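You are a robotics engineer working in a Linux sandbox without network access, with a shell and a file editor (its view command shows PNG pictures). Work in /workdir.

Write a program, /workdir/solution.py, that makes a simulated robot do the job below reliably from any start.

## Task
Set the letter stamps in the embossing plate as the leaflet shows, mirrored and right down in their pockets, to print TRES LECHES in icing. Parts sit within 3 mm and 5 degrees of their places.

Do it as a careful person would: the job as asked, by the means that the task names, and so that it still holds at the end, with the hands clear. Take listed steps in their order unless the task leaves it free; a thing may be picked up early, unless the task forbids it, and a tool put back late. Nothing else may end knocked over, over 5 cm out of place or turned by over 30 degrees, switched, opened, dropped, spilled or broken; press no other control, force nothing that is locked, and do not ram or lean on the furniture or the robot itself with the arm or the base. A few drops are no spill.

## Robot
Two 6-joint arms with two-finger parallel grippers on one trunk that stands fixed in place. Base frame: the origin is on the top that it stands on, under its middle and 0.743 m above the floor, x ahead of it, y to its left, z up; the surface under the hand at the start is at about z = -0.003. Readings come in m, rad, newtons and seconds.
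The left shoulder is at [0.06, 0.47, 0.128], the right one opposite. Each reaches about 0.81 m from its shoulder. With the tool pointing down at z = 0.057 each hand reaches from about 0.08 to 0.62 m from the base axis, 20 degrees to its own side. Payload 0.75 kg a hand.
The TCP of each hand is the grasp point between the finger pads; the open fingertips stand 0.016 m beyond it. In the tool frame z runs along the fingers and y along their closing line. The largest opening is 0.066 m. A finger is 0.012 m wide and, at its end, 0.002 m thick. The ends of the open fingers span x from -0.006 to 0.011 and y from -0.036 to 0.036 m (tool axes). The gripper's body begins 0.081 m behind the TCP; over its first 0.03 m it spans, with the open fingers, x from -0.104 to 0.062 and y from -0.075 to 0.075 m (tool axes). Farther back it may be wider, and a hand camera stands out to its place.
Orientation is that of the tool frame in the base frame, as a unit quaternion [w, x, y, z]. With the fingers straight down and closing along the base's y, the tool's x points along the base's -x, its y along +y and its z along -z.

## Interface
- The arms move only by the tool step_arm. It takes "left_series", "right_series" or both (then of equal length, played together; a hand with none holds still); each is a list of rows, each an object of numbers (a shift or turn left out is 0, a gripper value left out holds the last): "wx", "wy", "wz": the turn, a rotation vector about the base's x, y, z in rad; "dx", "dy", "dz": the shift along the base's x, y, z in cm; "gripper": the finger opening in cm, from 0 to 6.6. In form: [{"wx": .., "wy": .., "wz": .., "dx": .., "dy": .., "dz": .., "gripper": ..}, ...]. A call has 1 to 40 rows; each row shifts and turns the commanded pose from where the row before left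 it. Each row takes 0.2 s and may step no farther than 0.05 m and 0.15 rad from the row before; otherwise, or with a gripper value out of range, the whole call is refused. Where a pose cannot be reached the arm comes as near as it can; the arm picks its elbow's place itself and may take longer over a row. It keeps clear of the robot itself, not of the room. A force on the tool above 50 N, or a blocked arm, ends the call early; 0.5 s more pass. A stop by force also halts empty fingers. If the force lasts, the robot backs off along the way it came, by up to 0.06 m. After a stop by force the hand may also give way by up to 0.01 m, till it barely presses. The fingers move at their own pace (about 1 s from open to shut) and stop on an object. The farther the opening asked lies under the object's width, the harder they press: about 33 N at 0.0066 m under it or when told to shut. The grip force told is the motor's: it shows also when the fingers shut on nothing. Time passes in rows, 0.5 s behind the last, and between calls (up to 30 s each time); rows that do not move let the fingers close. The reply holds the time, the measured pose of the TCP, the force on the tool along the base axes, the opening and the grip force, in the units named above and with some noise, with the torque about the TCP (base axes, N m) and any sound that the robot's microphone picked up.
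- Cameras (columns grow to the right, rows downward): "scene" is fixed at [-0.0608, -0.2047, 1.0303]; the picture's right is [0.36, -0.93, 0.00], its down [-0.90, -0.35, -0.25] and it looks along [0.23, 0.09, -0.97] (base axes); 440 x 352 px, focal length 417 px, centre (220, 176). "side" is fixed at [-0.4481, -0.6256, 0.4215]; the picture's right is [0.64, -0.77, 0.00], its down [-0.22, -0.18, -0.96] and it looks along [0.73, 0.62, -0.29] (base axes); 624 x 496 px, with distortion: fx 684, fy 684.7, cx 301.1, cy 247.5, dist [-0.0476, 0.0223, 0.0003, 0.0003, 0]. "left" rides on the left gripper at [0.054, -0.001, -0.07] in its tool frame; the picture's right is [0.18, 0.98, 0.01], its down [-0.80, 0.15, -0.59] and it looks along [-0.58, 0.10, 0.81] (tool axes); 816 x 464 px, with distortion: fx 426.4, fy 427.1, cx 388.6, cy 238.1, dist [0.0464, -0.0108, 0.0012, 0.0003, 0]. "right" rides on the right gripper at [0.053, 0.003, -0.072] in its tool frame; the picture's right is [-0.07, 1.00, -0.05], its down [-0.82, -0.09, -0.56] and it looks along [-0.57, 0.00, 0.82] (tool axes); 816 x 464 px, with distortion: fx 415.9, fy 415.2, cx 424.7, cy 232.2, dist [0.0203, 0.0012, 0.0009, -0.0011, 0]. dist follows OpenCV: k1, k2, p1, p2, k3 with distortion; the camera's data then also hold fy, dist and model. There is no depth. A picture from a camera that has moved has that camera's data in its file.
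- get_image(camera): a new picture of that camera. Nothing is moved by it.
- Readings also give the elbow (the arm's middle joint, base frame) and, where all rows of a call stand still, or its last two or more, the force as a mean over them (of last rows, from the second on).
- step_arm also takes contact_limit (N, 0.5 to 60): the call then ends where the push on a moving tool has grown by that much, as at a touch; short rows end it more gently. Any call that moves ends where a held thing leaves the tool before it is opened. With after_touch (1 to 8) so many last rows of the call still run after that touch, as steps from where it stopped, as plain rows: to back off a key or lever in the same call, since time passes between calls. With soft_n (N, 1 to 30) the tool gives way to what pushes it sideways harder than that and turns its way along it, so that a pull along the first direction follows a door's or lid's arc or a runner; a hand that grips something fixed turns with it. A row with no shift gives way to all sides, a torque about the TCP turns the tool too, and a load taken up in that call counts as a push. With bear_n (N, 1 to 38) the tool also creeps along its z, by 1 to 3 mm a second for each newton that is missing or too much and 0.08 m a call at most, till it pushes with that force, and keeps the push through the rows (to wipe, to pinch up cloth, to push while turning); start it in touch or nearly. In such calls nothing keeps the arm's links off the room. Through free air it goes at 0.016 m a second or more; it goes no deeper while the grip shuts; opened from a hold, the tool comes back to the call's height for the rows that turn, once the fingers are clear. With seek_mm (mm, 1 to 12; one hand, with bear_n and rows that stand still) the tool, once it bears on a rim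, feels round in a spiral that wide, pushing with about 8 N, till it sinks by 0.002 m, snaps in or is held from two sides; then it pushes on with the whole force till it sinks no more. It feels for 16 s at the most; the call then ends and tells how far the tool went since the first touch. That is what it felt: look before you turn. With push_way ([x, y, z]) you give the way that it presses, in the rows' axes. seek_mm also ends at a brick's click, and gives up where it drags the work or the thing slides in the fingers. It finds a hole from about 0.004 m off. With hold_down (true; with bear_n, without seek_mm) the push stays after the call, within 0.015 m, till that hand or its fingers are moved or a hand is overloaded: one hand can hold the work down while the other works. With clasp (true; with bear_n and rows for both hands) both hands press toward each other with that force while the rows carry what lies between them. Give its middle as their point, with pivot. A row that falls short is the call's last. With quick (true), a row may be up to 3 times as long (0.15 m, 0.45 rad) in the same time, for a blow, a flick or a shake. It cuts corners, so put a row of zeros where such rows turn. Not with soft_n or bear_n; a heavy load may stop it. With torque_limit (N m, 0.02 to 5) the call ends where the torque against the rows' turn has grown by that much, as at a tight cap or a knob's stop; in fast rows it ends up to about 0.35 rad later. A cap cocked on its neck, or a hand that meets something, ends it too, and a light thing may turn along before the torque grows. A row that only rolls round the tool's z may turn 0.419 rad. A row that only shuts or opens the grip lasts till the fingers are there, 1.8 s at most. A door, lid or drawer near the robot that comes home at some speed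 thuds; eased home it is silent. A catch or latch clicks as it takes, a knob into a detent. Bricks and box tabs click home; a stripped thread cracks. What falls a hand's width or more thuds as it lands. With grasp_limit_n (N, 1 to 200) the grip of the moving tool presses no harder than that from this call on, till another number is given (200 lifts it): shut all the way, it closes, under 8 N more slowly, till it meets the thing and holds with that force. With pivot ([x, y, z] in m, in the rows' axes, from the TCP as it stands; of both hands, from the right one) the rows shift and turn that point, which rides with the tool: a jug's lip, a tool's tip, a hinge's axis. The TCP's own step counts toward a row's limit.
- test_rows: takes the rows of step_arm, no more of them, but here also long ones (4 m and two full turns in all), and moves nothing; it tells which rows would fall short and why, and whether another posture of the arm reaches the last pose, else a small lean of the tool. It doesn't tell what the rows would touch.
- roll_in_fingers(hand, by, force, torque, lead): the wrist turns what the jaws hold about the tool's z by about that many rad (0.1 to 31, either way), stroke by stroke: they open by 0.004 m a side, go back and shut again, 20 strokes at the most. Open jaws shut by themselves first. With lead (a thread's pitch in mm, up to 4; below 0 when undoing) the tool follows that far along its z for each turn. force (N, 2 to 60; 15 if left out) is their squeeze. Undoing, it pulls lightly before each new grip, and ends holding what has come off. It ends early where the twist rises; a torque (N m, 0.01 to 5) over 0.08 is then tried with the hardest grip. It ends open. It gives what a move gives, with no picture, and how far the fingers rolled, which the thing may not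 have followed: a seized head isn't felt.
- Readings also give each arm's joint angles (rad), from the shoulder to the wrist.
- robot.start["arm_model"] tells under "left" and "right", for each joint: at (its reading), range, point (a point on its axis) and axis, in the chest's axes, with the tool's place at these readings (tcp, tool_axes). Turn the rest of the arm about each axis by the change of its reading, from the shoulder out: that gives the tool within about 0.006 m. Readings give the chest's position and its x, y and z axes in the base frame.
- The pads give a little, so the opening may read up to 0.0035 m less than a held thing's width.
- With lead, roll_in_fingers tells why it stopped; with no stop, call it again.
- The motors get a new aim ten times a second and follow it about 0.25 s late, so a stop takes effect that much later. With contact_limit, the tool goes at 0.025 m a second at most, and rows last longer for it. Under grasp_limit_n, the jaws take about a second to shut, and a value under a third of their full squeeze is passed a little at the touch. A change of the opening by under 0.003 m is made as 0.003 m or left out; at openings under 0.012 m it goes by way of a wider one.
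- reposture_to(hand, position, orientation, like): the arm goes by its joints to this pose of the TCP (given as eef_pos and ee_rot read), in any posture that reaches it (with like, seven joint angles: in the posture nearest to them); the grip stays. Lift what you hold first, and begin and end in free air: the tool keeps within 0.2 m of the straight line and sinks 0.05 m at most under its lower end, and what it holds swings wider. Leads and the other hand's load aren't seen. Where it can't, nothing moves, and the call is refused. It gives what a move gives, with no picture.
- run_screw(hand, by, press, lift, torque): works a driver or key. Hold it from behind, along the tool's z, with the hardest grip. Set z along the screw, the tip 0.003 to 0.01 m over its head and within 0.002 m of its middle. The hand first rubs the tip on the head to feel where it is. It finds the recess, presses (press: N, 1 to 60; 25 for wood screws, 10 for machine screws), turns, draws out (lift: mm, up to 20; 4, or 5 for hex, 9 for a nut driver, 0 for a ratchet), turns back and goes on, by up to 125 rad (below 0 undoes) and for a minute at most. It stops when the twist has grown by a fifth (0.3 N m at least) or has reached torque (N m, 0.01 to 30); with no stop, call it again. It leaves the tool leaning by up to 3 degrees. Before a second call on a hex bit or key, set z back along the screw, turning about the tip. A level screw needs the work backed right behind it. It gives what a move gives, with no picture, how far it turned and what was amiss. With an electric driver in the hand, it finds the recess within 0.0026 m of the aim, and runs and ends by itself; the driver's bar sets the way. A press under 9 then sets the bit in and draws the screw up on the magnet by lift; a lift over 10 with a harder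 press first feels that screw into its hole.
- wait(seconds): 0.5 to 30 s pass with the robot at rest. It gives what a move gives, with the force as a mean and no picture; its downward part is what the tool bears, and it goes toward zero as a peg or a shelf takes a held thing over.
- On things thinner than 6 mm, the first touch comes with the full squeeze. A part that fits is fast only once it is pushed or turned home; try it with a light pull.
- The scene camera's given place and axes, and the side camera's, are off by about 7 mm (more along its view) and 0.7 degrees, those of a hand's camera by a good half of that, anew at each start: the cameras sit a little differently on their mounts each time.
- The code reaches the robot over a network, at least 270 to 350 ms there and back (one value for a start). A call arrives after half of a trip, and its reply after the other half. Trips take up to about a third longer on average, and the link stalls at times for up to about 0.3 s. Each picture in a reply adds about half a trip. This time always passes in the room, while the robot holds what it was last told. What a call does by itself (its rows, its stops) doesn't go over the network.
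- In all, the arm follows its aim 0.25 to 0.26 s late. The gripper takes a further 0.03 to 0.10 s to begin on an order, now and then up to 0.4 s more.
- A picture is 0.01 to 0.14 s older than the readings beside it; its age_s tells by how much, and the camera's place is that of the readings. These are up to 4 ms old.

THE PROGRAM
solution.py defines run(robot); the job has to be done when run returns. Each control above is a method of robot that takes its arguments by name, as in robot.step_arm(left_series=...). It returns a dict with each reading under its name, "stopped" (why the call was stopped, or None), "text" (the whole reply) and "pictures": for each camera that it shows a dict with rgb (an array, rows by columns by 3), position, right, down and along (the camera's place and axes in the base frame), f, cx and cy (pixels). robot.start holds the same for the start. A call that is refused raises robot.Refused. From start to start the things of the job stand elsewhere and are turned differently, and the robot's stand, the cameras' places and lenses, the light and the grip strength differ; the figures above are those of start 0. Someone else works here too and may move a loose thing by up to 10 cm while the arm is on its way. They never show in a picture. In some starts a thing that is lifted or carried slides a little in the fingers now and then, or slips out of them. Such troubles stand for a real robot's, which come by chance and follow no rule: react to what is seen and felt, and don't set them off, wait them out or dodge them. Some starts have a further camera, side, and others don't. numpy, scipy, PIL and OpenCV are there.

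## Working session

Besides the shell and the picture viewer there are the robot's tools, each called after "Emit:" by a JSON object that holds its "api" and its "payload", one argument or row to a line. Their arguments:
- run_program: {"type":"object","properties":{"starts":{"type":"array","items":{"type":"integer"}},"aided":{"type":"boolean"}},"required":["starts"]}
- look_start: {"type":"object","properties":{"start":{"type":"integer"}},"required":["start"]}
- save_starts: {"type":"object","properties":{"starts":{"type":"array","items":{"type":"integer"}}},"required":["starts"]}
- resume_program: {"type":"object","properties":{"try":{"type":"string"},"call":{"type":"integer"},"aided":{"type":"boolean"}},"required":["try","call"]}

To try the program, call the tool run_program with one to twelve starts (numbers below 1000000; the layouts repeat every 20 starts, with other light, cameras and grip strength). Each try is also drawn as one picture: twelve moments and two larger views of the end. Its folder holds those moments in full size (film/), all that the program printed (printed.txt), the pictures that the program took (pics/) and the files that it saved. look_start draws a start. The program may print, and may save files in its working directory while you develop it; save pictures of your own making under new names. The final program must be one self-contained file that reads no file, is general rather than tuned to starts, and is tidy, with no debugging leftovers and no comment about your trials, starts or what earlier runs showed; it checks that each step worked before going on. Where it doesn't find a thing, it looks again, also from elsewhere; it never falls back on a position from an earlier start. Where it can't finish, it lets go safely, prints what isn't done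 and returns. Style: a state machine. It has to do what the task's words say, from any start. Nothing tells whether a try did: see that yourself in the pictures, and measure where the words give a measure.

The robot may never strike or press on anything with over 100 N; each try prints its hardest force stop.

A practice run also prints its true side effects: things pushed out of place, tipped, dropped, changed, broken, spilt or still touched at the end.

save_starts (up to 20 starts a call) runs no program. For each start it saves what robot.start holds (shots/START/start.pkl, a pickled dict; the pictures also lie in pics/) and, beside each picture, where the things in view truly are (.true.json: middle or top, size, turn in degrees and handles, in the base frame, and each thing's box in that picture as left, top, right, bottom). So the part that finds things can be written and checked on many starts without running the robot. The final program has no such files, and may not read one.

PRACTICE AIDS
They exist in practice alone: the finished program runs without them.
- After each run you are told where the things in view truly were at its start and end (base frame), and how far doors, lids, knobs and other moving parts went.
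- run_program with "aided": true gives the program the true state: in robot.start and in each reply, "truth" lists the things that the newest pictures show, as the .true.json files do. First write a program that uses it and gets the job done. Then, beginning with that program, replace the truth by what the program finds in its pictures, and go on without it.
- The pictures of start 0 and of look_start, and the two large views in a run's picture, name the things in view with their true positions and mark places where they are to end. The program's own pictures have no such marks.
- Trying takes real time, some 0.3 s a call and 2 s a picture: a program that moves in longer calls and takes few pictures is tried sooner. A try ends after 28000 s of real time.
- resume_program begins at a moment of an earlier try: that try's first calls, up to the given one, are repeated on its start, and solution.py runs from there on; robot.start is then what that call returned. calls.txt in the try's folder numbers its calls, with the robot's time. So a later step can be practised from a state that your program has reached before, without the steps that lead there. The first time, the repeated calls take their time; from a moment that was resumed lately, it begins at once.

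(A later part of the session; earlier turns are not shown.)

```bash
cd /workdir && cat src/55_planning.py src/60_bench.py exp/rec.py exp/dev.py v/lib.py
```

```text
# ----------------------------------------------------------------- planning

TRAVEL_HEIGHT = 70 * MM  # of the fingertips over the table
HOVER = 35 * MM
BOARD_THICKNESS = 8 * MM
GRIP_RISE = 1 * MM  # of the fingertips over a stamp's middle, so that they stay above the plate
PITCHES = np.arange(-40, 41, 10) * DEG
PLAYS = ((14 * MM, 0), (10 * MM, 0.7), (7 * MM, 2))  # the opening beyond a stamp's width, and its cost
REGRASP_COST = 6
DEAD_END_COST = 25

Block = namedtuple("Block", "pose half rounding", defaults=(0,))
Grasp = namedtuple("Grasp", "cost arm hold opening")  # hold is the stamp's pose in the tool's frame
Plan = namedtuple("Plan", "cost grasp target final")  # target is where the stamp goes next
NO_PLAN = Plan(np.inf, None, None, False)


def post(centre, radius, height):
    return Block(make_pose(position=centre * [1, 1, 0]), height * Z, radius)


def box_points(low, high):
    axes = [np.linspace(a, b, int(np.ceil((b - a) / 19)) + 1) for a, b in zip(low, high)]
    return np.array(list(product(*axes))) * MM


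HAND_POINTS = np.vstack([box_points((-35, -76, -100), (38, 76, -81)), box_points((-112, -28, -145), (-36, 28, -92)),
                         box_points((35, -15, -81), (68, 15, -62)), box_points((-30, -38, -225), (27, 38, -206))])


def finger_points(opening):
    return np.vstack([on_finger([(x, y, 16 - up) for up in (0, 6, 12, 20, 32, 46, 60)
                                 for x in (-1.4 - 0.165 * up, 4, 9.3 + 0.217 * up)
                                 for y in (0, max(2 + 0.3 * up, 1.1 * up - 22))], side, opening)
                      for side in (1, -1)])


class Obstacles:
    """The blocks that the hands keep clear of, and the table under them."""

    def __init__(self, blocks, table):
        self.poses, self.halves, self.roundings = map(np.array, zip(*blocks))
        self.table = table

    def gaps(self, points):
        outside = np.abs((points - self.poses[:, None, :3, 3]) @ self.poses[:, :3, :3]) - self.halves[:, None]
        beside = length(np.maximum(outside[..., :2], 0)) + np.minimum(outside[..., :2].max(-1), 0)
        return np.maximum(beside - self.roundings[:, None], outside[..., 2]).min(0)

    def hand_gap(self, tool):
        points = carry(tool, HAND_POINTS)
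        return min(self.gaps(points).min(), points[:, 2].min() - self.table - BOARD_THICKNESS)

    def finger_gap(self, tool, opening, floor=-1.0):
        points = carry(tool, finger_points(opening))
        return min(self.gaps(points).min(), points[:, 2].min() - floor)

    def gap(self, tool, opening):
        return min(self.hand_gap(tool), self.finger_gap(tool, opening))

    def raised(self, tool):
        return shifted(tool, max(self.table + TRAVEL_HEIGHT - carry(tool, FINGERTIPS)[2], 0) * Z)


def route(arm, goal, obstacles):
    """The stops of a way to the goal: direct if that is clear, or else higher up or nearer to the shoulder."""
    kinematics, ends = arm.kinematics, (arm.pose, goal)
    wanted = min(25 * MM, *(obstacles.gap(pose, arm.opening) - 2 * MM for pose in ends))
    widest, best = -np.inf, [goal]
    for pull, lift in ((0, 0), (0, 0.04), (0.06, 0.02), (0.04, 0.1), (0.12, 0.04), (0.2, 0.06), (0.2, 0.16)):
        detour = [shifted(arm.within(pose, max(length(arm.outward(pose[:3, 3])) - pull, 0.26)), lift * Z)
                  for pose in ends if lift]
        if not all(kinematics.reaches(pose, 0.3) for pose in detour):
            continue
        joints = [kinematics.joints(pose) for pose in (arm.pose, *detour, goal)]
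        gap = min(obstacles.gap(pose, arm.opening) for start, end in zip(joints, joints[1:])
                  for pose in kinematics.path(start, end, np.linspace(0, 1, 25)))
        if gap > widest:
            widest, best = gap, detour + [goal]
        if gap > wanted:
            break
    return best


def shortfall(value, wanted, scale):
    return max((wanted - value) / scale, 0) ** 2


def posture_cost(arm, tool, obstacles):
    """How awkward it is for an arm to work at a pose; infinite if it can't."""
    kinematics = arm.kinematics
    if length(kinematics.wrist(tool)) > kinematics.upper + kinematics.fore or not kinematics.reaches(tool):
        return np.inf
    approach = obstacles.raised(shifted(tool, -HOVER * tool[:3, 2]))
    if not (kinematics.reaches(approach, 0.4) and kinematics.reaches(obstacles.raised(tool), 0.4)):
        return np.inf
    gap = min(obstacles.hand_gap(tool), obstacles.hand_gap(approach))
    if gap < 6 * MM:
        return np.inf
    return ((angle_between(tool[:3, 2], -Z) / (25 * DEG)) ** 2 + shortfall(gap, 22 * MM, 6 * MM)
            + shortfall(0.53, length(kinematics.wrist(tool)), 0.03))


def finger_cost(tool, opening, stamp, obstacles):
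    gap = obstacles.finger_gap(tool, opening, carry(stamp, STAMP_CORNERS)[:, 2].min())
    return shortfall(gap, 4 * MM, 1.2 * MM) if gap > -7 * MM else np.inf


def gripped_width(hold):
    return 2 * np.abs(hold[1, :3]) @ STAMP_HALF


def holds(stamp):
    """The ways to hold a stamp from above by two opposite plain sides."""
    up = upmost(stamp)
    for closing, sign, pitch in product(stamp[:3, :2].T, (1, -1), PITCHES):
        if abs(closing @ up) < 0.5:
            along = turn(pitch * closing) @ -up
            rotation = np.array([np.cross(sign * closing, along), sign * closing, along]).T
            yield inverse(make_pose(rotation, stamp[:3, 3] + GRIP_RISE * up - rotation @ FINGERTIPS)) @ stamp


def grasp_of(arm, stamp, hold, obstacles):
    tool, width = stamp @ inverse(hold), gripped_width(hold)
    posture = posture_cost(arm, tool, obstacles)
    if posture == np.inf:
        return Grasp(posture, arm, hold, width)
    fingers, play = min((cost + finger_cost(tool, width + play, stamp, obstacles), play) for play, cost in PLAYS)
    return Grasp(posture + fingers, arm, hold, width + play)


def finishes(arms, seats, obstacles):
    """The ways to hold a stamp in its seat, by its head and foot so that no finger comes between two stamps."""
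    options = [Plan(1.5 * posture_cost(arm, seat @ inverse(hold), obstacles), Grasp(0, arm, hold, 0), seat, True)
               for arm, seat in product(arms, seats) for hold in holds(seat) if abs(hold[1, 1]) > 0.5]
    return sorted((plan for plan in options if plan.cost < np.inf), key=lambda plan: plan.cost)


def direct_plan(stamp, endings, obstacles, limit):
    """The best way, cheaper than the limit, to take a stamp that lies letter up straight to its seat."""
    best = NO_PLAN
    for ending in endings:
        if ending.cost >= min(limit, best.cost):
            break
        grasp = grasp_of(ending.grasp.arm, stamp, ending.grasp.hold, obstacles)
        if ending.cost + grasp.cost < min(limit, best.cost):
            best = ending._replace(cost=ending.cost + grasp.cost, grasp=grasp)
    return best


def landings(hold):
    """How a held stamp can be put down, letter up or else a quarter turn nearer to that.

    Each is a cost, the stamp's pose at rest over the origin, and its pose as it is let
    go: where the hand can't lean far enough, the stamp tips the last bit by itself.
    """
    ups = [Z] if hold[2, 2] < -0.45 else [X, -X, Y, -Y]
    up = min(ups, key=lambda axis: (hold[:3, :3] @ axis)[2])
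    rest = shifted(levelled(np.eye(4), up), np.abs(up) @ STAMP_HALF * Z)
    along = (rest @ inverse(hold))[:3, 2]
    for tip in np.array([0, 10, 20, 28]) * DEG:
        if tip == 0 or tip < angle_between(along, -Z) - 15 * DEG:
            tipped = make_pose(turn(tip * unit(np.cross(along, -Z))) @ rest[:3, :3])
            yield (tip / (18 * DEG)) ** 2, rest, shifted(tipped, -carry(tipped, STAMP_CORNERS)[:, 2].min() * Z)


def put_down_plan(grasps, origin, spots, endings, obstacles, limit):
    """The best way, cheaper than the limit, to put a stamp down so that it can be taken anew."""
    options = sorted(((REGRASP_COST + grasp.cost + cost, grasp, rest, release) for grasp in grasps
                      for cost, rest, release in landings(grasp.hold)), key=lambda option: option[0])
    seat, least = (endings[0].target[:3, 3], endings[0].cost) if endings else (origin, 0)
    best = NO_PLAN._replace(cost=limit)
    for spot, yaw in product(spots, np.arange(0, 360, 30) * DEG):
        place, way = make_pose(turn(yaw * Z), spot), 4 * (apart(spot, origin) + apart(spot, seat))
        onward = None
        for cost, grasp, rest, release in options:
            if cost + way + least > best.cost - 0.3:
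                break
            cost += way + grasp_of(grasp.arm, place @ release, grasp.hold, obstacles).cost
            if cost + least >= best.cost:
                continue
            if rest[2, 2] > 0.9 and onward is None:
                onward = direct_plan(place @ rest, endings, obstacles, best.cost - options[0][0] - way).cost
            cost += min(onward if rest[2, 2] > 0.9 else np.inf, DEAD_END_COST + least)
            if cost < best.cost:
                best = Plan(cost, grasp, place @ release, False)
    return best if best.grasp else NO_PLAN


def plan_move(arms, stamp, spots, endings, obstacles):
    """The next move of a stamp: to its seat, or to a spot where it gets a better side up, grip or hand."""
    letter_up = upmost(stamp) @ stamp[:3, 2]
    direct = direct_plan(stamp, endings, obstacles, np.inf) if letter_up > 0.5 else NO_PLAN
    grasps = [grasp_of(arm, stamp, hold, obstacles) for arm in arms for hold in holds(stamp)
              if hold[2, 2] < (0.8 if letter_up < -0.5 else -0.45)]
    usable = [grasp for grasp in grasps if grasp.cost < np.inf]
    indirect = put_down_plan(usable, stamp[:3, 3], spots, endings, obstacles, direct.cost)
    return min(direct, indirect, key=lambda plan: plan.cost)


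# ------------------------------------------------ what is known of the bench

@dataclass(eq=False)
class Stamp:
    """A loose stamp: the votes for its letter, its pose, and whether more than its place is known."""
    votes: Counter
    pose: np.ndarray
    fitted: bool = False
    read: bool = False

    @property
    def centre(self):
        return self.pose[:3, 3]

    def promise(self, letter):
        doubtful = 0 if self.read else sum(self.votes[other] for other in look_alikes(letter))
        return self.votes[letter] + 0.1 * doubtful


class Bench:
    """The plate, the stamps and the leaflet as last seen."""

    def __init__(self, arms):
        self.table = 0.0
        self.plate = self.leaflet = None
        self.stamps, self.spots, self.filled = [], np.zeros((0, 3)), set()
        self.robot_blocks = [post(np.zeros(3), 55 * MM, 65 * MM), post(np.zeros(3), 33 * MM, 0.12),
                             post(-15 * MM * X, 30 * MM, 0.6)]
        for arm in arms:
            shoulder = arm.kinematics.shoulder
            foot = make_pose(position=shoulder * [1, 1, 0] - 50 * MM * X)
            self.robot_blocks += [Block(foot, np.array([152, 102, 8]) * MM), post(shoulder, 0.1, 20 * MM),
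                                  post(shoulder, 62 * MM, 75 * MM), post(shoulder, 40 * MM, 0.22)]

    def seat(self, pocket):
        return self.plate @ make_pose(position=POCKETS[pocket] + (STAMP_HALF[2] - POCKET_DEPTH) * Z)

    def seats(self, pocket):
        """The poses in which a stamp sits right in this pocket."""
        spins = (0, np.pi) if LETTERS[pocket] in SYMMETRIC_LETTERS else (0,)
        return [self.seat(pocket) @ make_pose(turn(spin * Z)) for spin in spins]

    def set_bodies(self, but=None):
        return [carry(self.seat(pocket), STAMP_HULL) for pocket in self.filled if pocket != but]

    def over_plate(self, point):
        return bool(np.all(np.abs(carry(inverse(self.plate), point)[:2]) < PLATE_HALF))

    def obstacles(self, but=None):
        blocks = self.robot_blocks + [Block(self.seat(pocket), STAMP_HALF + 2 * MM * Z) for pocket in self.filled]
        blocks += [Block(stamp.pose, STAMP_HALF + MM * Z) if stamp.fitted
                   else post(stamp.centre, 13 * MM, self.table + 28 * MM)
                   for stamp in self.stamps if stamp is not but and sum(stamp.votes.values()) > 0.5]
        if self.plate is not None:
            blocks.append(Block(shifted(self.plate, -PLATE_HEIGHT * Z), np.r_[PLATE_HALF, PLATE_HEIGHT]))
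        if self.leaflet is not None:
            half = np.array([self.leaflet.half_width + 5 * MM, LEAFLET_SHEET / 2, 0.09])
            blocks.append(Block(self.leaflet.face @ make_pose(position=half * [0, 1, -1]), half))
        return Obstacles(blocks, self.table)

    def free_spots(self, origin, but=None):
        """Spots on which a stamp can be put down, well spread, the nearest first."""
        roomy = self.spots[self.obstacles(but).gaps(self.spots + 5 * MM * Z) > 27 * MM]
        chosen = np.zeros((0, 3))
        for spot in roomy[np.argsort(np.abs(roomy[:, 1]))]:
            if np.all(apart(chosen, spot) > 18 * MM + 0.15 * abs(spot[1])):
                chosen = np.vstack([chosen, spot])
        return chosen[np.argsort(apart(chosen, origin) + apart(chosen, self.plate[:3, 3]))]

    def track_plate(self, view, hidden_by=()):
        """Measures the plate anew; tells whether the picture shows it."""
        fit = find_plate(view, self.plate[2, 3], self.plate, self.set_bodies() + list(hidden_by))
        if fit is not None:
            self.plate = fit.pose
        return fit is not None

    def patches(self, view, white):
        hidden = self.set_bodies() + (leaflet_body(self.leaflet, view) if self.leaflet else [])
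        found = colour_patches(view, white, self.table + 15 * MM, view.without(hidden))
        robot = Obstacles(self.robot_blocks, self.table)
        return [patch for patch in found if robot.gaps(patch.centre[None] * [1, 1, 0])[0] > 0]

    def take_stock(self, views):
        """Lists the loose stamps and the bare spots anew, from views given with their cameras' white."""
        patches = [patch for view, white in views for patch in self.patches(view, white)]
        self.stamps = []
        while patches:
            group = max(([other for other in patches if apart(other.centre, patch.centre) < 20 * MM
                          and other.letter in look_alikes(patch.letter)] for patch in patches),
                        key=lambda near: sum(other.merit for other in near))
            votes = sum((Counter({patch.letter: patch.merit}) for patch in group), Counter())
            self.stamps.append(Stamp(votes, make_pose(position=np.median([patch.centre for patch in group], 0))))
            patches = [patch for patch in patches if not any(patch is other for other in group)]
        grid = ground_grid((0.02, -0.45), (0.5, 0.45), 2.5 * MM, self.table)
        self.spots = roomy_spots(sum(bareness(view, white, grid, view.free) for view, white in views) > 0, grid)

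    def study(self, view, white, point):
        """Renews the stamps round a point from a close view, and gives those that it could fit."""
        def in_sight(centre):
            return apart(centre, point) < 75 * MM and view.sees(centre + 0.6 * STAMP_CORNERS).all()

        self.stamps = [stamp for stamp in self.stamps if not in_sight(stamp.centre)]
        found = []
        for patch in self.patches(view, white):
            stamp = self.identify(view, patch) if in_sight(patch.centre) else None
            if stamp and all(apart(stamp.centre, other.centre) > 14 * MM for other in found):
                found.append(stamp)
            elif patch.merit > 0.45 and all(apart(patch.centre, other.centre) > 25 * MM
                                            for other in self.stamps + found):
                self.stamps.append(Stamp(Counter({patch.letter: patch.merit}), make_pose(position=patch.centre)))
        self.stamps = found + [stamp for stamp in self.stamps
                               if all(apart(stamp.centre, other.centre) > 14 * MM for other in found)]
        return found

    def identify(self, view, patch):
        on_plate = view.at_height(view.project(patch.centre), self.plate[2, 3] + 8 * MM)
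        sunk = self.over_plate(on_plate)
        result = find_stamp(view, look_alikes(patch.letter), on_plate if sunk else patch.centre, sunk)
        if result is None:
            return None
        letter, fit = result
        if shows_letter(fit):
            return Stamp(Counter({letter: 3}), fit.pose, True, True)
        return Stamp(Counter({patch.letter: 3}), fit.pose, True) if patch.merit > 0.4 else None


import pickle, time
LOG=[]
class Rec:
    def __init__(s,robot):
        s.r=robot; s.start=robot.start; s.Refused=robot.Refused
        LOG.append(('start',{},s.pack(robot.start)))
    def pack(s,r):
        r=dict(r)
        if 'pictures' in r: r['pictures']={k:dict(p,rgb=cv2.imencode('.png',np.asarray(p['rgb']))[1].tobytes()) for k,p in r['pictures'].items()}
        return r
    def __getattr__(s,n):
        def f(**k):
            r=getattr(s.r,n)(**k); LOG.append((n,k,s.pack(r)))
            return r
        return f
    def save(s): pickle.dump(LOG,open("log.pkl","wb"))
def tag(**k): LOG[-1][1].update(k)
import traceback
OUT=[]
def say(*a): OUT.append(' '.join(str(x) for x in a))
def mm(x): return '('+' '.join(f'{v/MM:.1f}' for v in np.ravel(x))+')'
def dg(x): return '('+' '.join(f'{v/DEG:.1f}' for v in np.ravel(x))+')'
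def sp(s): return dg(s[:3])+mm(s[3:])
def desc(p): return f'{mm(p[:3,3])} yaw {heading(p[:3,0])/DEG:.0f} tilt {angle_between(p[:3,2],Z)/DEG:.0f}'
def _wrap(name):
    f=getattr(Job,name)
    def g(self):
        t0=time.process_time();i0=len(LOG);ex=''
        try: nxt=f(self)
        except Setback as e: say(f'[{i0}-{len(LOG)-1}]',name,'SETBACK',e);raise
        try:
            if name in('calibrate','survey'): ex=desc(self.bench.plate)+' '+' '.join(''.join(f'{k}{v:.1f}' for k,v in s.votes.items())+mm(s.centre[:2]) for s in self.bench.stamps)+f' spots {len(self.bench.spots)}'
            if name=='prepare': ex=desc(self.bench.leaflet.face)+mm(self.bench.leaflet.half_width)
            if name=='locate' and self.stamp: ex=f'{self.letter} {desc(self.stamp.pose)} read {self.stamp.read}'
            if name=='decide': p=self.plan;ex=f'{p.grasp.arm.name} cost {p.cost:.1f}/{p.grasp.cost:.1f} final {p.final} w {gripped_width(p.grasp.hold)/MM:.0f} open {p.grasp.opening/MM:.0f} pitch {angle_between(p.grasp.hold[:3,2],-Z)/DEG:.0f} to {desc(p.target)}'
            if name in('grasp','aim'): ex='hold '+sp(step_between(self.plan.grasp.hold,self.hold))+f' w {self.arm.opening}'
            if name=='insert': ex=' '.join(TR)
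            if name=='release': ex='plate '+desc(self.bench.plate)
        except Exception as e: ex='?'
        if name not in('choose','carry_over'): say(f'[{i0}-{len(LOG)-1}]',name,ex,f'cpu {time.process_time()-t0:.0f}','->',nxt and nxt.__name__)
        del TR[:]
        return nxt
    g.__name__=name;setattr(Job,name,g)
for _n in 'prepare calibrate survey choose locate decide grasp carry_over put_down aim insert try_again release proofread recover finish give_up'.split(): _wrap(_n)
TR=[];JOB=[]
_mv=Arm.move
def _move(self,poses,pace=ROW_SHIFT):
    _mv(self,poses,pace);j=JOB[0]
    tag(goal=poses[-1],pose=self.pose,lead=self.command-self.joints)
    if 'short' in self.readings['text']: say('   SHORT',[l for l in self.readings['text'].split('\n') if 'short' in l])
    if j.hold is not None and j.plan.final: TR.append(mm(j.miss(j.plan.target)))
Arm.move=_move
_pl=Arm.play
def _play(self,rows):
    try: _pl(self,rows)
    finally:
        x=[l for l in self.readings['text'].split('\n') if not l.startswith(('left','right','chest','time'))]
        if x: say('   TEXT',len(LOG)-1,x)
Arm.play=_play
_lk=Arm.look
def _look(self):
    v=_lk(self);j=JOB[0];tag(cam=v.pose,tool=v.pose@inverse(self.calibration.mount),opening=self.opening,white=self.white,bench=pickle.dumps({k:x for k,x in j.bench.__dict__.items() if k in('plate','table','filled')}),hold=j.hold,pocket=j.pocket,at=j.stamp and j.stamp.pose);return v
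Arm.look=_look
_is=Job.is_seated
def _seated(self,view,pocket):
    global fit_stamp
    keep=fit_stamp;got=[]
    fit_stamp=lambda *a:(got.append(keep(*a)),got[-1])[1]
    try: ok=_is(self,view,pocket)
    finally: fit_stamp=keep
    f=got[-1];say('   seat',len(LOG)-1,pocket,LETTERS[pocket],ok,sp(step_between(self.bench.seat(pocket),f.pose)),f'{share_found(f):.2f} {share_found(f,f.edges.polarity!=0):.2f}');return ok
Job.is_seated=_seated
def run(robot):
    r=Rec(robot)
    try: JOB.append(Job(r));JOB[0].run()
    except Exception: say(traceback.format_exc());raise
    finally: r.save();open('trace.txt','w').write('\n'.join(OUT)+'\n')
import sys,glob;sys.path.insert(0,'/workdir/v')
from mont import *
import time
for _f in sorted(glob.glob('/workdir/src/*.py')): exec(compile(open(_f).read(),_f,'exec'))
np.set_printoptions(linewidth=200,suppress=True)
def campose(p): return make_pose(Rotation.from_matrix(np.array([p['right'],p['down'],p['along']]).T).as_matrix(),p['position'])
def toolpose(r,h):
    q=r[h+'_ee_rot'];return make_pose(Rotation.from_quat([*q[1:],q[0]]).as_matrix(),r[h+'_eef_pos'])
def shots(run):
    L=load(run);last=L[0][2]
    for i,l in enumerate(L):
        if 'left_eef_pos' in l[2]: last=l[2]
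        if l[0]=='get_image' and l[1]['camera'] in('left','right'): yield i,l[1]['camera'],l[1].get('tag'),pic(l),last,l[2].get('truth')
def draw(view,fit,zoom=1,box=None):
    im=cv2.resize(np.clip(view.image,0,255).astype(np.uint8)[:,:,::-1],None,fx=zoom,fy=zoom,interpolation=cv2.INTER_CUBIC)
    if fit is None: return im
    for u,s,k in zip(view.project(carry(fit.pose,fit.edges.points)),fit.support,fit.seen):
        if k: cv2.circle(im,tuple(np.round((u+.5)*zoom-.5).astype(int)),1,(0,255,0) if s>.5 else (255,0,255),-1)
    if box: im=cv2.getRectSubPix(im,(box,box),tuple(np.round(view.project(fit.pose[:3,3])*zoom)))
    return im
STARTS5=[0,1,4,6,7,8,13,14,16,17]
_s0=pickle.load(open('/workdir/shots/0/start.pkl','rb'))
KIN={h:Kinematics(_s0['arm_model'][h],np.array([0,0,.128])) for h in('left','right')}
def cviews(st,want):
    V=pickle.load(open('/workdir/v/views.pkl','rb'))
    for i,h,t,p,r,tr in shots(f'5_{st}'):
        if (t if isinstance(t,str) else t[0]) not in want: continue
        off,M,N,P=V[st,h];T=KIN[h].forward(KIN[h].joints(campose(p)@inverse(N))+off)
        v=View(p,T@M);v.free=v.without([carry(T,b) for b in finger_bodies(r[h+'_width'])]);v.tag=t;v.plate=P;v.truth=tr;v.i=i;v.h=h;v.rgb=p['rgb']
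        yield v
```

```bash
cd /workdir && ls runs/008_start4 && cut -c1-260 runs/008_start4/trace.txt
```

```text
calls.txt
film
film.png
log.pkl
pics
printed.txt
solution.py
trace.txt
[3-5] prepare (443.0 8.0 0.0) yaw -90 tilt 62(204.0) cpu 2 -> calibrate
[6-72] calibrate (321.6 13.4 17.0) yaw -85 tilt 0 S2.8(338.0 175.0) R2.7(119.0 223.0) E2.5(396.5 -161.0) A2.3(255.5 -194.0) S2.2(314.0 -246.5) E2.2(221.0 301.7) H2.1(233.0 260.5) C2.1(235.3 -298.3) L2.0(273.5 -245.8) T1.9(320.8 312.2) P1.4(185.0 166.7) E1.1(47
[73-76] locate T (320.2 312.8 17.0) yaw -86 tilt 0 read True cpu 1 -> decide
[77-76] decide left cost 1.0/0.2 final True w 24 open 38 pitch 10 to (352.9 -24.7 19.0) yaw -85 tilt 0 cpu 0 -> grasp
[77-90] grasp hold (0.2 0.1 -0.1)(0.6 0.0 -0.7) w 0.0227 cpu 0 -> carry_over
[92-97] aim hold (0.4 0.2 0.1)(-0.7 0.3 -0.5) w 0.0227 cpu 1 -> insert
[98-111] insert (-1.5 1.8 8.5) (-0.5 0.1 10.0) (0.7 -1.4 7.9) (1.3 -1.8 6.6) (1.3 -1.9 6.5) (1.2 -1.8 6.5) (1.2 -1.8 6.4) (1.1 -1.9 6.4) (1.1 -1.8 6.4) (1.0 -1.6 6.4) (0.8 -1.4 6.4) (0.7 -1.4 6.4) (0.5 -1.2 6.3) (-0.9 1.2 -0.3) cpu 0 -> try_again
[112-111] try_again  cpu 0 -> carry_over
[115-120] aim hold (0.2 0.3 0.0)(-0.7 0.3 -0.3) w 0.0227 cpu 1 -> insert
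[121-129] insert (-0.1 2.0 9.1) (1.1 0.9 10.1) (0.8 1.0 10.5) (0.1 -2.3 10.3) (-0.6 0.5 6.0) (-0.3 0.4 4.9) (-0.3 0.6 3.3) (-0.3 0.6 3.2) (-0.1 0.3 0.6) cpu 0 -> release
   seat 134 0 T True (0.3 -0.7 -0.4)(-0.1 0.2 0.4) 0.97 0.98
[130-134] release plate (319.8 16.1 17.0) yaw -85 tilt 0 cpu 0 -> choose
[135-145] locate R (120.0 224.8 8.7) yaw 115 tilt 90 read True cpu 6 -> decide
[146-145] decide left cost 13.0/2.6 final False w 24 open 38 pitch 50 to (190.0 80.0 9.9) yaw 0 tilt 20 cpu 6 -> grasp
[146-159] grasp hold (-0.0 -0.0 -0.1)(1.0 -0.0 -0.3) w 0.0227 cpu 2 -> carry_over
[161-170] put_down  cpu 0 -> choose
[171-173] locate R (190.4 80.9 8.1) yaw 0 tilt 0 read True cpu 0 -> decide
[174-173] decide left cost 0.4/0.2 final True w 24 open 38 pitch 10 to (348.8 5.0 19.2) yaw -85 tilt 0 cpu 0 -> grasp
[174-187] grasp hold (-0.6 0.0 0.2)(0.4 -0.0 0.6) w 0.0227 cpu 0 -> carry_over
[189-194] aim hold (-0.5 1.4 0.4)(0.0 0.4 1.3) w 0.0227 cpu 1 -> insert
[195-209] insert (-2.1 -0.8 6.1) (-0.6 0.3 5.7) (-1.3 1.1 6.1) (0.1 0.4 9.1) (0.3 0.1 9.2) (1.5 -0.1 8.4) (1.4 -0.4 7.3) (1.6 -0.4 6.3) (2.0 -0.8 6.3) (1.3 0.5 6.2) (1.4 0.5 6.1) (0.2 0.2 6.9) (0.4 -0.2 7.4) (-0.5 1.1 4.3) (-0.5 1.1 4.1) cpu 0 -> release
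   seat 214 1 R True (-1.0 -0.2 0.5)(0.1 0.0 0.6) 0.94 0.93
[210-214] release plate (320.0 16.5 17.2) yaw -85 tilt 0 cpu 0 -> choose
[215-219] locate E (219.6 301.1 16.0) yaw 137 tilt 0 read True cpu 4 -> decide
[220-219] decide left cost 0.0/0.0 final True w 24 open 38 pitch 0 to (346.7 32.5 19.4) yaw -85 tilt 0 cpu 0 -> grasp
[220-233] grasp hold (-0.1 0.2 -0.0)(-0.2 -0.0 0.0) w 0.0227 cpu 0 -> carry_over
[235-240] aim hold (1.0 -0.0 0.8)(-0.5 0.2 -1.0) w 0.0227 cpu 1 -> insert
[241-246] insert (-0.2 0.5 11.1) (-1.2 0.6 7.3) (0.1 0.5 5.7) (0.2 -0.0 2.8) (0.3 0.1 1.8) (0.5 -0.1 0.5) cpu 0 -> release
   seat 251 2 E True (1.1 0.4 0.3)(0.3 0.1 0.1) 0.94 0.98
[247-251] release plate (319.5 16.6 17.1) yaw -85 tilt 0 cpu 0 -> choose
[252-256] locate S (336.0 178.4 16.4) yaw -58 tilt 0 read True cpu 0 -> decide
[257-256] decide left cost 0.0/0.0 final True w 24 open 38 pitch 0 to (343.7 59.5 19.3) yaw -85 tilt 0 cpu 0 -> grasp
[257-270] grasp hold (0.1 -0.2 0.1)(-0.7 0.0 -0.1) w 0.0227 cpu 0 -> carry_over
[272-277] aim hold (0.1 0.5 0.4)(-1.0 0.1 0.2) w 0.0227 cpu 1 -> insert
[278-284] insert (-1.4 -0.7 12.3) (-0.6 0.1 10.3) (0.8 1.3 6.6) (0.8 1.0 6.2) (0.3 0.0 3.0) (0.4 -0.4 0.3) (0.4 -0.4 -0.2) cpu 0 -> release
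   seat 289 3 S True (-0.5 0.7 0.1)(0.3 -0.1 0.4) 0.94 0.93
[285-289] release plate (320.3 16.1 17.0) yaw -85 tilt 0 cpu 0 -> choose
[290-295] locate L (270.8 -244.9 14.6) yaw -126 tilt 0 read True cpu 1 -> decide
[296-295] decide right cost 0.0/0.0 final True w 24 open 38 pitch 0 to (298.4 -53.6 18.6) yaw -85 tilt 0 cpu 0 -> grasp
[296-309] grasp hold (0.1 0.0 0.4)(-0.5 0.0 -0.9) w 0.023 cpu 0 -> carry_over
[311-316] aim hold (-1.4 -0.2 -0.7)(-0.2 -0.1 -1.6) w 0.023 cpu 1 -> insert
[317-324] insert (0.4 -0.9 11.5) (-0.0 -0.6 10.7) (-0.1 0.3 7.9) (-0.1 0.4 6.3) (-0.0 0.3 6.1) (0.2 0.1 5.9) (0.1 0.5 0.1) (0.2 0.5 -0.0) cpu 0 -> release
   seat 329 4 L True (4.0 -0.2 -0.2)(-0.2 0.1 1.7) 0.89 0.91
[325-329] release plate (320.0 16.4 17.1) yaw -85 tilt 0 cpu 0 -> choose
[330-334] locate E (396.2 -160.1 15.0) yaw -114 tilt 0 read True cpu 0 -> decide
[335-334] decide right cost 0.0/0.0 final True w 24 open 38 pitch 0 to (295.7 -26.5 19.1) yaw -85 tilt 0 cpu 0 -> grasp
[335-348] grasp hold (0.1 0.2 -0.0)(0.5 0.0 -0.2) w 0.0227 cpu 0 -> carry_over
[350-355] aim hold (-0.6 0.4 -0.1)(0.5 0.2 -1.0) w 0.0227 cpu 1 -> insert
[356-371] insert (-1.1 -1.3 9.0) (-0.6 -2.0 9.2) (1.1 -1.3 10.2) (0.7 0.0 10.3) (0.9 2.5 10.5) (0.3 1.3 7.1) (0.4 1.3 6.9) (0.5 1.6 6.8) (0.6 1.7 6.9) (0.6 1.7 6.9) (0.6 1.7 6.9) (0.6 1.8 6.8) (0.6 1.7 6.8) (0.7 1.9 6.9) (0.6 1.9 6.8) (0.6 1.7 6.8) cpu 0 -> tr
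[372-371] try_again  cpu 0 -> carry_over
[375-380] aim hold (-0.3 0.6 -0.1)(0.6 0.5 -1.1) w 0.0227 cpu 1 -> insert
[381-396] insert (-0.7 -2.2 8.1) (-1.3 -1.0 9.4) (-0.7 0.1 9.5) (-0.7 0.1 9.5) (1.0 1.1 9.9) (1.5 2.1 9.6) (1.3 1.0 6.9) (1.3 0.8 6.6) (1.3 0.7 6.5) (1.2 0.7 6.5) (1.3 0.7 6.5) (0.9 0.6 6.1) (0.8 0.5 6.0) (0.7 0.5 6.0) (0.7 0.5 6.0) (-0.4 -1.1 1.5) cpu 0 -> tr
[397-396] try_again  cpu 0 -> carry_over
[400-405] aim hold (-1.0 0.4 -0.4)(0.2 -0.0 -0.1) w 0.0227 cpu 1 -> insert
[406-420] insert (-1.2 -1.3 11.5) (-0.8 -0.7 7.8) (0.4 -0.1 10.3) (1.7 0.5 8.3) (1.5 0.2 6.7) (1.6 0.6 6.3) (1.8 0.6 6.3) (1.8 0.9 6.3) (1.8 1.0 6.3) (1.9 1.2 6.3) (1.9 1.2 6.3) (1.9 1.2 6.3) (1.9 1.6 6.3) (2.0 1.6 6.3) (1.8 1.5 6.2) cpu 0 -> try_again
[421-420] try_again SETBACK stamp E did not go into its pocket
[421-422] recover  cpu 0 -> carry_over
[424-431] put_down  cpu 0 -> choose
[432-434] locate E (219.3 3.2 8.3) yaw -2 tilt 0 read True cpu 0 -> decide
[435-434] decide right cost 0.0/0.0 final True w 24 open 38 pitch 0 to (294.2 -29.0 19.1) yaw -85 tilt 0 cpu 0 -> grasp
[435-448] grasp hold (0.1 0.0 0.1)(-0.3 0.0 -0.5) w 0.0227 cpu 0 -> carry_over
[450-455] aim hold (-0.6 0.5 -0.1)(0.0 0.5 -0.5) w 0.0227 cpu 2 -> insert
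[456-464] insert (1.2 -1.1 12.5) (1.3 -1.4 8.6) (1.3 -1.3 8.7) (0.6 0.2 7.2) (0.6 0.2 6.8) (0.2 -0.1 5.5) (0.2 0.2 5.0) (0.0 0.6 4.1) (-0.2 0.6 2.8) cpu 0 -> release
   seat 469 5 E True (-2.1 0.2 0.1)(-0.2 -0.1 0.3) 0.91 0.95
[465-469] release plate (317.7 13.6 17.1) yaw -86 tilt 0 cpu 0 -> choose
[470-474] locate C (236.5 -297.9 14.9) yaw -46 tilt 0 read True cpu 0 -> decide
[475-474] decide right cost 0.0/0.0 final True w 24 open 38 pitch 0 to (290.8 -2.0 19.1) yaw -86 tilt 0 cpu 0 -> grasp
[475-488] grasp hold (0.1 0.0 -0.1)(0.2 0.0 0.8) w 0.0227 cpu 0 -> carry_over
[490-495] aim hold (-0.3 0.7 -0.5)(-0.0 -0.1 0.8) w 0.0227 cpu 1 -> insert
[496-501] insert (-0.1 0.5 11.4) (-0.2 0.5 10.0) (-0.9 0.5 8.5) (-0.2 -0.4 5.2) (-0.1 -0.1 2.6) (0.1 -0.0 -0.1) cpu 0 -> release
   seat 506 6 C True (-1.4 -1.0 0.2)(0.1 -0.3 0.5) 0.85 0.96
[502-506] release plate (317.7 13.7 17.3) yaw -86 tilt 0 cpu 0 -> choose
[507-512] locate H (234.8 262.3 14.2) yaw -41 tilt 0 read True cpu 1 -> decide
[513-512] decide left cost 0.0/0.0 final True w 24 open 38 pitch 0 to (288.7 25.0 19.3) yaw -86 tilt 0 cpu 0 -> grasp
[513-526] grasp hold (-0.2 0.1 -0.2)(-0.8 0.0 -0.4) w 0.023 cpu 0 -> carry_over
[528-533] aim hold (-1.1 0.1 -0.1)(-0.9 0.2 -0.5) w 0.023 cpu 1 -> insert
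[534-548] insert (-1.7 0.3 10.9) (-1.0 1.5 8.7) (0.0 0.1 9.4) (0.1 -0.1 9.4) (0.6 -0.5 8.6) (1.5 -2.0 7.7) (1.7 -2.3 7.5) (1.8 -2.5 7.5) (1.7 -2.6 7.6) (1.9 -2.6 7.5) (1.8 -2.6 7.6) (1.8 -2.6 7.6) (1.7 -2.5 7.6) (1.7 -2.4 7.5) (2.0 -3.1 7.6) cpu 0 -> try_again
[549-548] try_again  cpu 0 -> carry_over
[552-557] aim hold (1.4 0.3 0.9)(-0.5 0.1 -1.3) w 0.0227 cpu 1 -> insert
[558-565] insert (0.1 -0.1 10.6) (-0.3 -0.0 10.0) (-0.5 -0.2 7.9) (-0.5 -0.2 7.9) (-0.1 -0.2 7.4) (0.0 0.0 7.2) (-0.8 0.8 1.0) (-0.8 0.8 1.0) cpu 0 -> release
   seat 570 7 H True (-1.0 -0.5 0.3)(-0.1 -0.1 0.3) 0.85 0.84
[566-570] release plate (317.1 14.4 17.2) yaw -86 tilt 0 cpu 0 -> choose
[571-576] locate E (477.0 -303.3 5.9) yaw 70 tilt 0 read True cpu 0 -> decide
[577-576] decide right cost 1.0/0.2 final True w 24 open 38 pitch 10 to (286.0 52.6 19.1) yaw -86 tilt 0 cpu 0 -> grasp
[577-590] grasp hold (0.0 0.1 0.1)(0.3 0.0 -1.1) w 0.0227 cpu 0 -> carry_over
[592-597] aim SETBACK stamp E could not be measured against the plate
[598-599] recover  cpu 0 -> carry_over
[601-609] put_down  cpu 0 -> choose
[610-613] locate E (221.4 52.8 7.2) yaw -150 tilt 0 read True cpu 0 -> decide
[614-613] decide left cost 0.0/0.0 final True w 24 open 38 pitch 0 to (285.7 52.3 19.3) yaw -86 tilt 0 cpu 0 -> grasp
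[614-627] grasp hold (-0.0 0.1 0.0)(0.6 -0.0 0.6) w 0.0227 cpu 0 -> carry_over
[629-634] aim hold (2.1 -1.4 1.1)(-0.6 0.2 -1.5) w 0.0227 cpu 1 -> insert
[635-642] insert (0.6 -1.8 12.5) (-0.0 0.2 10.3) (0.3 0.2 9.5) (-0.2 -0.3 8.2) (-0.2 -0.3 8.1) (0.3 -0.3 7.7) (-0.4 -0.3 1.5) (-0.3 -0.3 1.5) cpu 0 -> release
   seat 647 8 E True (-2.1 -0.5 -0.0)(-0.2 -0.2 0.6) 0.89 0.96
[643-647] release plate (317.5 13.9 17.1) yaw -86 tilt 0 cpu 0 -> choose
[648-653] locate S (313.8 -248.8 15.5) yaw -38 tilt 1 read True cpu 0 -> decide
[654-653] decide right cost 1.6/0.6 final True w 24 open 38 pitch 20 to (284.3 79.0 19.0) yaw -86 tilt 0 cpu 0 -> grasp
[654-667] grasp hold (-0.0 0.2 -0.0)(0.6 0.0 0.2) w 0.0227 cpu 0 -> carry_over
[669-674] aim hold (-0.5 0.8 -0.3)(0.9 0.4 -2.3) w 0.0227 cpu 1 -> insert
[675-688] insert (1.2 -0.7 9.1) (0.7 -0.9 8.1) (0.1 -1.9 8.0) (-0.5 -0.3 9.3) (1.3 2.5 10.8) (1.3 0.9 7.2) (1.3 0.9 7.0) (1.3 0.7 6.9) (1.3 0.7 6.9) (1.3 0.7 6.9) (1.2 0.8 6.8) (-0.1 -0.3 4.5) (-0.2 -0.2 4.0) (-0.3 -0.2 4.0) cpu 0 -> release
   seat 693 9 S True (-0.2 1.4 0.2)(0.2 -0.1 -0.2) 0.89 0.97
[689-693] release plate (316.9 13.7 17.2) yaw -85 tilt 0 cpu 0 -> choose
   seat 698 0 T True (-0.4 -1.5 -1.1)(-0.2 0.2 0.5) 0.89 0.94
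   seat 698 1 R True (-0.4 -1.1 -0.7)(0.1 -0.1 0.6) 0.91 0.92
   seat 698 2 E True (0.9 -0.2 0.3)(0.1 -0.1 0.4) 0.86 0.96
   seat 698 3 S True (0.0 -0.2 -0.0)(0.3 -0.2 0.3) 0.92 0.87
   seat 698 4 L True (-0.7 -0.7 -0.4)(0.2 -0.0 0.4) 0.87 0.98
   seat 698 5 E True (0.5 -0.4 -0.3)(-0.2 0.2 0.7) 0.84 0.97
   seat 698 6 C True (-0.1 -1.1 -0.9)(0.1 -0.1 0.4) 0.85 0.91
   seat 698 7 H False (-0.2 -1.9 -1.5)(-0.3 0.1 0.7) 0.65 0.51
   seat 698 8 E True (1.3 -0.5 -0.5)(-0.1 0.0 0.3) 0.90 0.98
   seat 698 9 S True (-0.0 0.1 0.5)(0.2 -0.0 0.3) 0.90 0.86
   seat 702 7 H True (-0.4 -0.7 0.2)(-0.2 -0.1 -0.3) 0.80 0.82
[694-702] proofread  cpu 0 -> finish
[703-703] finish  cpu 0 -> None
```

View /workdir/runs/008_start4/film.png

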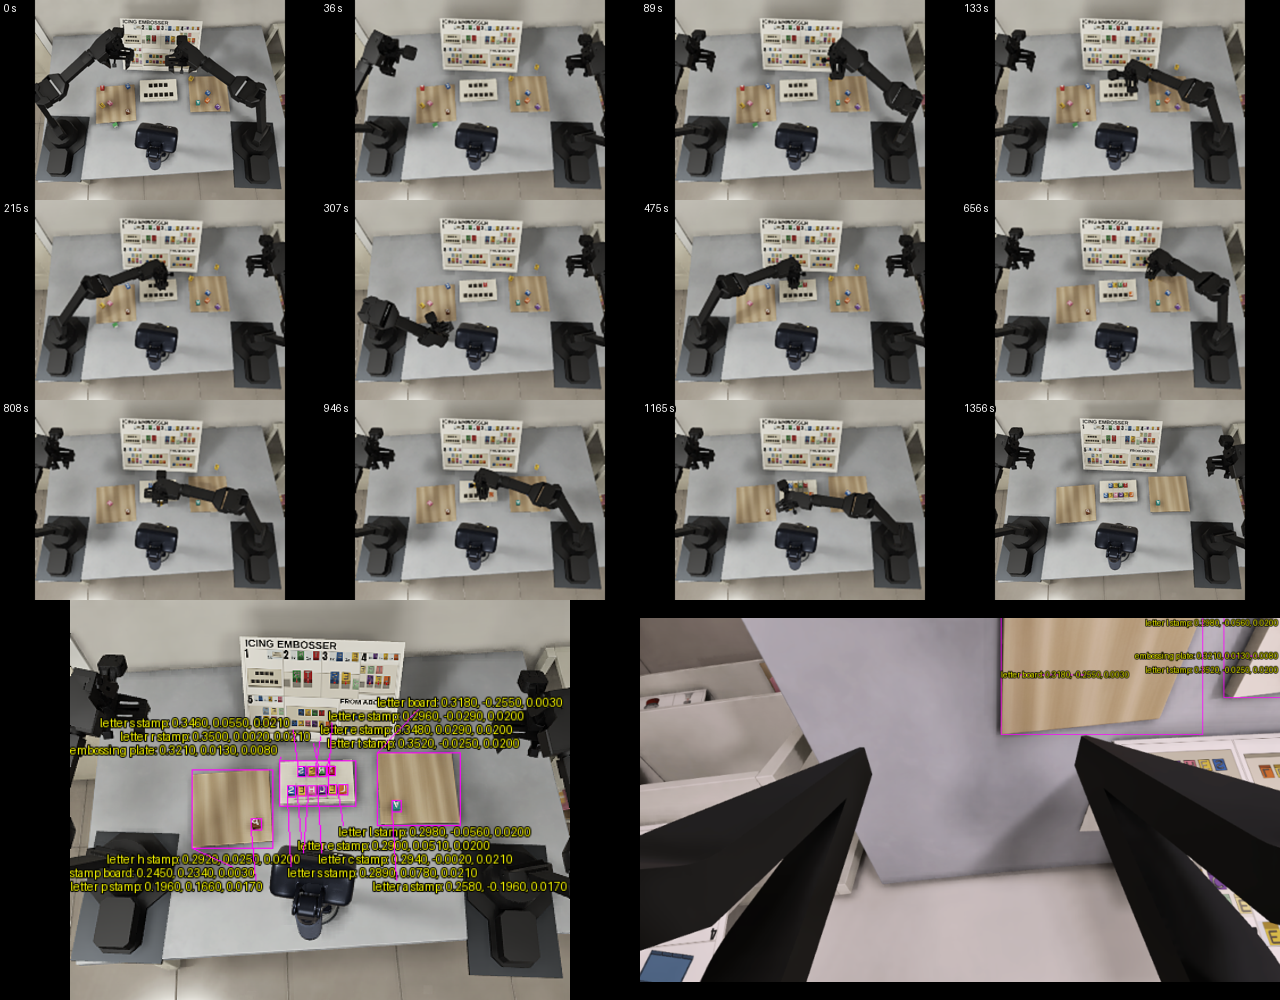

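```bash
cd /workdir && grep -E "insert|SETBACK|TEXT|SHORT|False|release plate" runs/008_start1/trace.txt | grep -v "decide\| aim hold" | cut -c1-300; cat v/mont.py v/tr.py
```

```text
[97-104] insert (0.8 -1.0 12.3) (0.7 -0.6 10.3) (-0.1 -0.1 9.3) (-1.5 -1.3 7.1) (-0.6 -0.7 5.8) (-0.3 -0.4 2.0) (0.1 -0.1 0.2) (0.3 0.1 -0.2) cpu 0 -> release
[105-109] release plate (354.7 -53.2 15.8) yaw -98 tilt 0 cpu 0 -> choose
[136-143] insert (0.8 -1.8 11.5) (-0.8 -0.6 10.4) (0.3 0.5 8.7) (0.5 0.8 8.7) (-0.2 0.2 6.6) (-0.2 -0.2 4.8) (-0.2 -0.3 2.6) (0.2 0.1 -0.2) cpu 0 -> release
[144-148] release plate (354.6 -53.5 15.7) yaw -98 tilt 0 cpu 0 -> choose
[175-180] insert (-0.2 -0.3 10.8) (-0.2 -0.1 7.9) (0.0 -0.1 6.2) (0.2 0.0 3.9) (0.2 -0.2 0.6) (0.4 -0.0 0.4) cpu 0 -> release
[181-185] release plate (354.7 -53.4 15.8) yaw -98 tilt 0 cpu 0 -> choose
[213-220] insert (2.9 -1.3 11.9) (0.5 1.8 8.5) (0.6 0.2 7.8) (0.2 -0.2 8.1) (-0.5 -0.1 6.5) (-0.0 -0.4 6.4) (0.4 0.0 3.6) (0.9 -0.2 2.5) cpu 0 -> release
[221-225] release plate (354.4 -54.1 16.4) yaw -98 tilt 1 cpu 0 -> choose
[252-260] insert (-2.1 0.7 9.1) (-1.8 0.5 9.1) (1.7 -0.2 10.7) (2.3 -0.6 10.8) (1.0 0.4 3.1) (1.0 0.6 3.0) (1.0 0.6 2.9) (1.0 0.6 2.9) (1.1 0.3 2.9) cpu 0 -> release
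[261-265] release plate (354.7 -53.4 16.4) yaw -98 tilt 1 cpu 0 -> choose
[293-303] insert (-0.4 1.7 12.0) (0.8 1.0 11.4) (-0.2 -1.2 9.7) (1.0 -0.2 9.6) (0.4 1.2 9.6) (-0.1 0.4 8.0) (0.1 1.0 6.6) (0.3 0.5 6.1) (0.5 0.3 5.8) (0.5 0.4 1.0) (0.7 0.5 0.2) cpu 0 -> release
[304-308] release plate (354.9 -52.8 15.3) yaw -98 tilt 0 cpu 0 -> choose
[336-345] insert (-1.7 0.4 9.8) (-0.3 1.0 9.7) (1.0 -0.5 10.0) (1.0 -0.4 10.0) (1.0 -0.3 9.6) (1.1 -0.4 9.6) (1.3 -0.7 9.6) (0.1 -0.0 5.0) (0.3 -0.3 4.2) (0.1 -0.0 3.0) cpu 0 -> release
[346-350] release plate (352.9 -50.6 15.9) yaw -98 tilt 1 cpu 0 -> choose
[379-387] insert (-0.1 -0.3 11.8) (1.0 1.4 8.9) (1.0 1.0 7.2) (1.2 0.6 6.8) (1.0 0.7 6.7) (1.0 0.9 6.6) (0.9 0.9 6.5) (-0.2 -0.3 1.5) (-0.3 -0.3 0.3) cpu 0 -> release
[388-392] release plate (353.1 -51.0 15.7) yaw -98 tilt 0 cpu 0 -> choose
[420-426] insert (-0.7 -0.5 12.4) (-0.1 0.3 10.6) (0.5 0.1 7.4) (0.5 -0.0 5.9) (0.4 -0.0 4.3) (0.7 -0.0 2.8) (0.7 -0.0 2.7) cpu 0 -> release
[427-431] release plate (352.5 -50.4 15.6) yaw -98 tilt 1 cpu 0 -> choose
[452-457] aim SETBACK stamp S could not be measured against the plate
[494-507] insert (-0.8 2.0 9.6) (0.3 0.1 10.5) (0.2 0.5 9.1) (0.7 -0.5 8.1) (1.3 -1.3 6.9) (1.6 -1.7 6.6) (1.9 -2.2 6.8) (1.9 -2.3 6.7) (2.0 -2.3 6.7) (2.0 -2.4 6.7) (2.0 -2.5 6.8) (1.9 -2.3 6.7) (1.9 -2.3 6.7) (2.1 -2.6 6.7) cpu 0 -> try_again
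[517-529] insert (-1.9 1.9 9.7) (0.5 -0.1 10.4) (1.2 -1.3 10.7) (1.0 -0.5 7.9) (0.5 -0.4 6.0) (0.5 -0.3 5.9) (0.5 -0.3 5.9) (0.5 -0.2 5.7) (0.5 -0.2 5.7) (0.5 -0.3 5.7) (0.5 -0.3 5.7) (-0.1 0.7 3.1) (-0.5 1.1 -0.1) cpu 0 -> release
[530-534] release plate (352.5 -50.6 16.3) yaw -98 tilt 0 cpu 1 -> choose
import pickle,cv2,numpy as np,sys,glob
def load(run):
    run=str(run);a,_,b=run.partition('_')
    d=sorted(glob.glob(f'/workdir/runs/{int(a):03d}_'+('start'+b if b else '*')))[0]; return pickle.load(open(d+'/log.pkl','rb'))
def rgb(p):
    im=p['rgb']
    return im if isinstance(im,np.ndarray) and im.ndim==3 else cv2.imdecode(np.frombuffer(im,np.uint8),1)
def pic(l):
    p=dict(next(iter(l[2]['pictures'].values())));p['rgb']=rgb(p);return p
def grid(ims,cols,name='/workdir/v/m.png'):
    h=max(i.shape[0] for i in ims);w=max(i.shape[1] for i in ims)
    ims=[cv2.copyMakeBorder(i,0,h-i.shape[0],0,w-i.shape[1],0) for i in ims]
    while len(ims)%cols: ims.append(np.zeros_like(ims[0]))
    cv2.imwrite(name,np.vstack([np.hstack(ims[j:j+cols]) for j in range(0,len(ims),cols)]))
def label(im,t,s=.6):
    im=np.ascontiguousarray(im);cv2.putText(im,str(t),(3,int(26*s)),0,s,(0,0,255),2 if s>.5 else 1);return im
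if __name__=='__main__':
    L=load(sys.argv[1]);sc=float(sys.argv[2]);cols=int(sys.argv[3]);ims=[]
    for i in map(int,sys.argv[4:]):
        for p in L[i][2]['pictures'].values():
            ims.append(label(cv2.resize(rgb(p)[:,:,::-1].copy(),None,fx=sc,fy=sc,interpolation=cv2.INTER_AREA),i))
    grid(ims,cols)
import json,glob,sys
def truth(i):
    T={}
    for f in glob.glob(f'/workdir/shots/{i}/pics/*.true.json'):
        for t in json.load(open(f))['things']:
            if 'size' in t: T[(t['name'],tuple(t['centre']))]=t
    return list(T.values())
if __name__=='__main__':
  for i in map(int,sys.argv[1:]):
    T=truth(i)
    print(i,len(glob.glob(f'/workdir/shots/{i}/pics/*.true.json')),' '.join(f"{t['name'][7] if t['name'].endswith('stamp') else t['name'][-5:]}({t['centre'][0]:.2f},{t['centre'][1]:.2f},{t['yaw']:.0f}{',T%d'%t['tilt'] if t['tilt'] else ''})" for t in sorted(T,key=lambda t:t['name'])))
```

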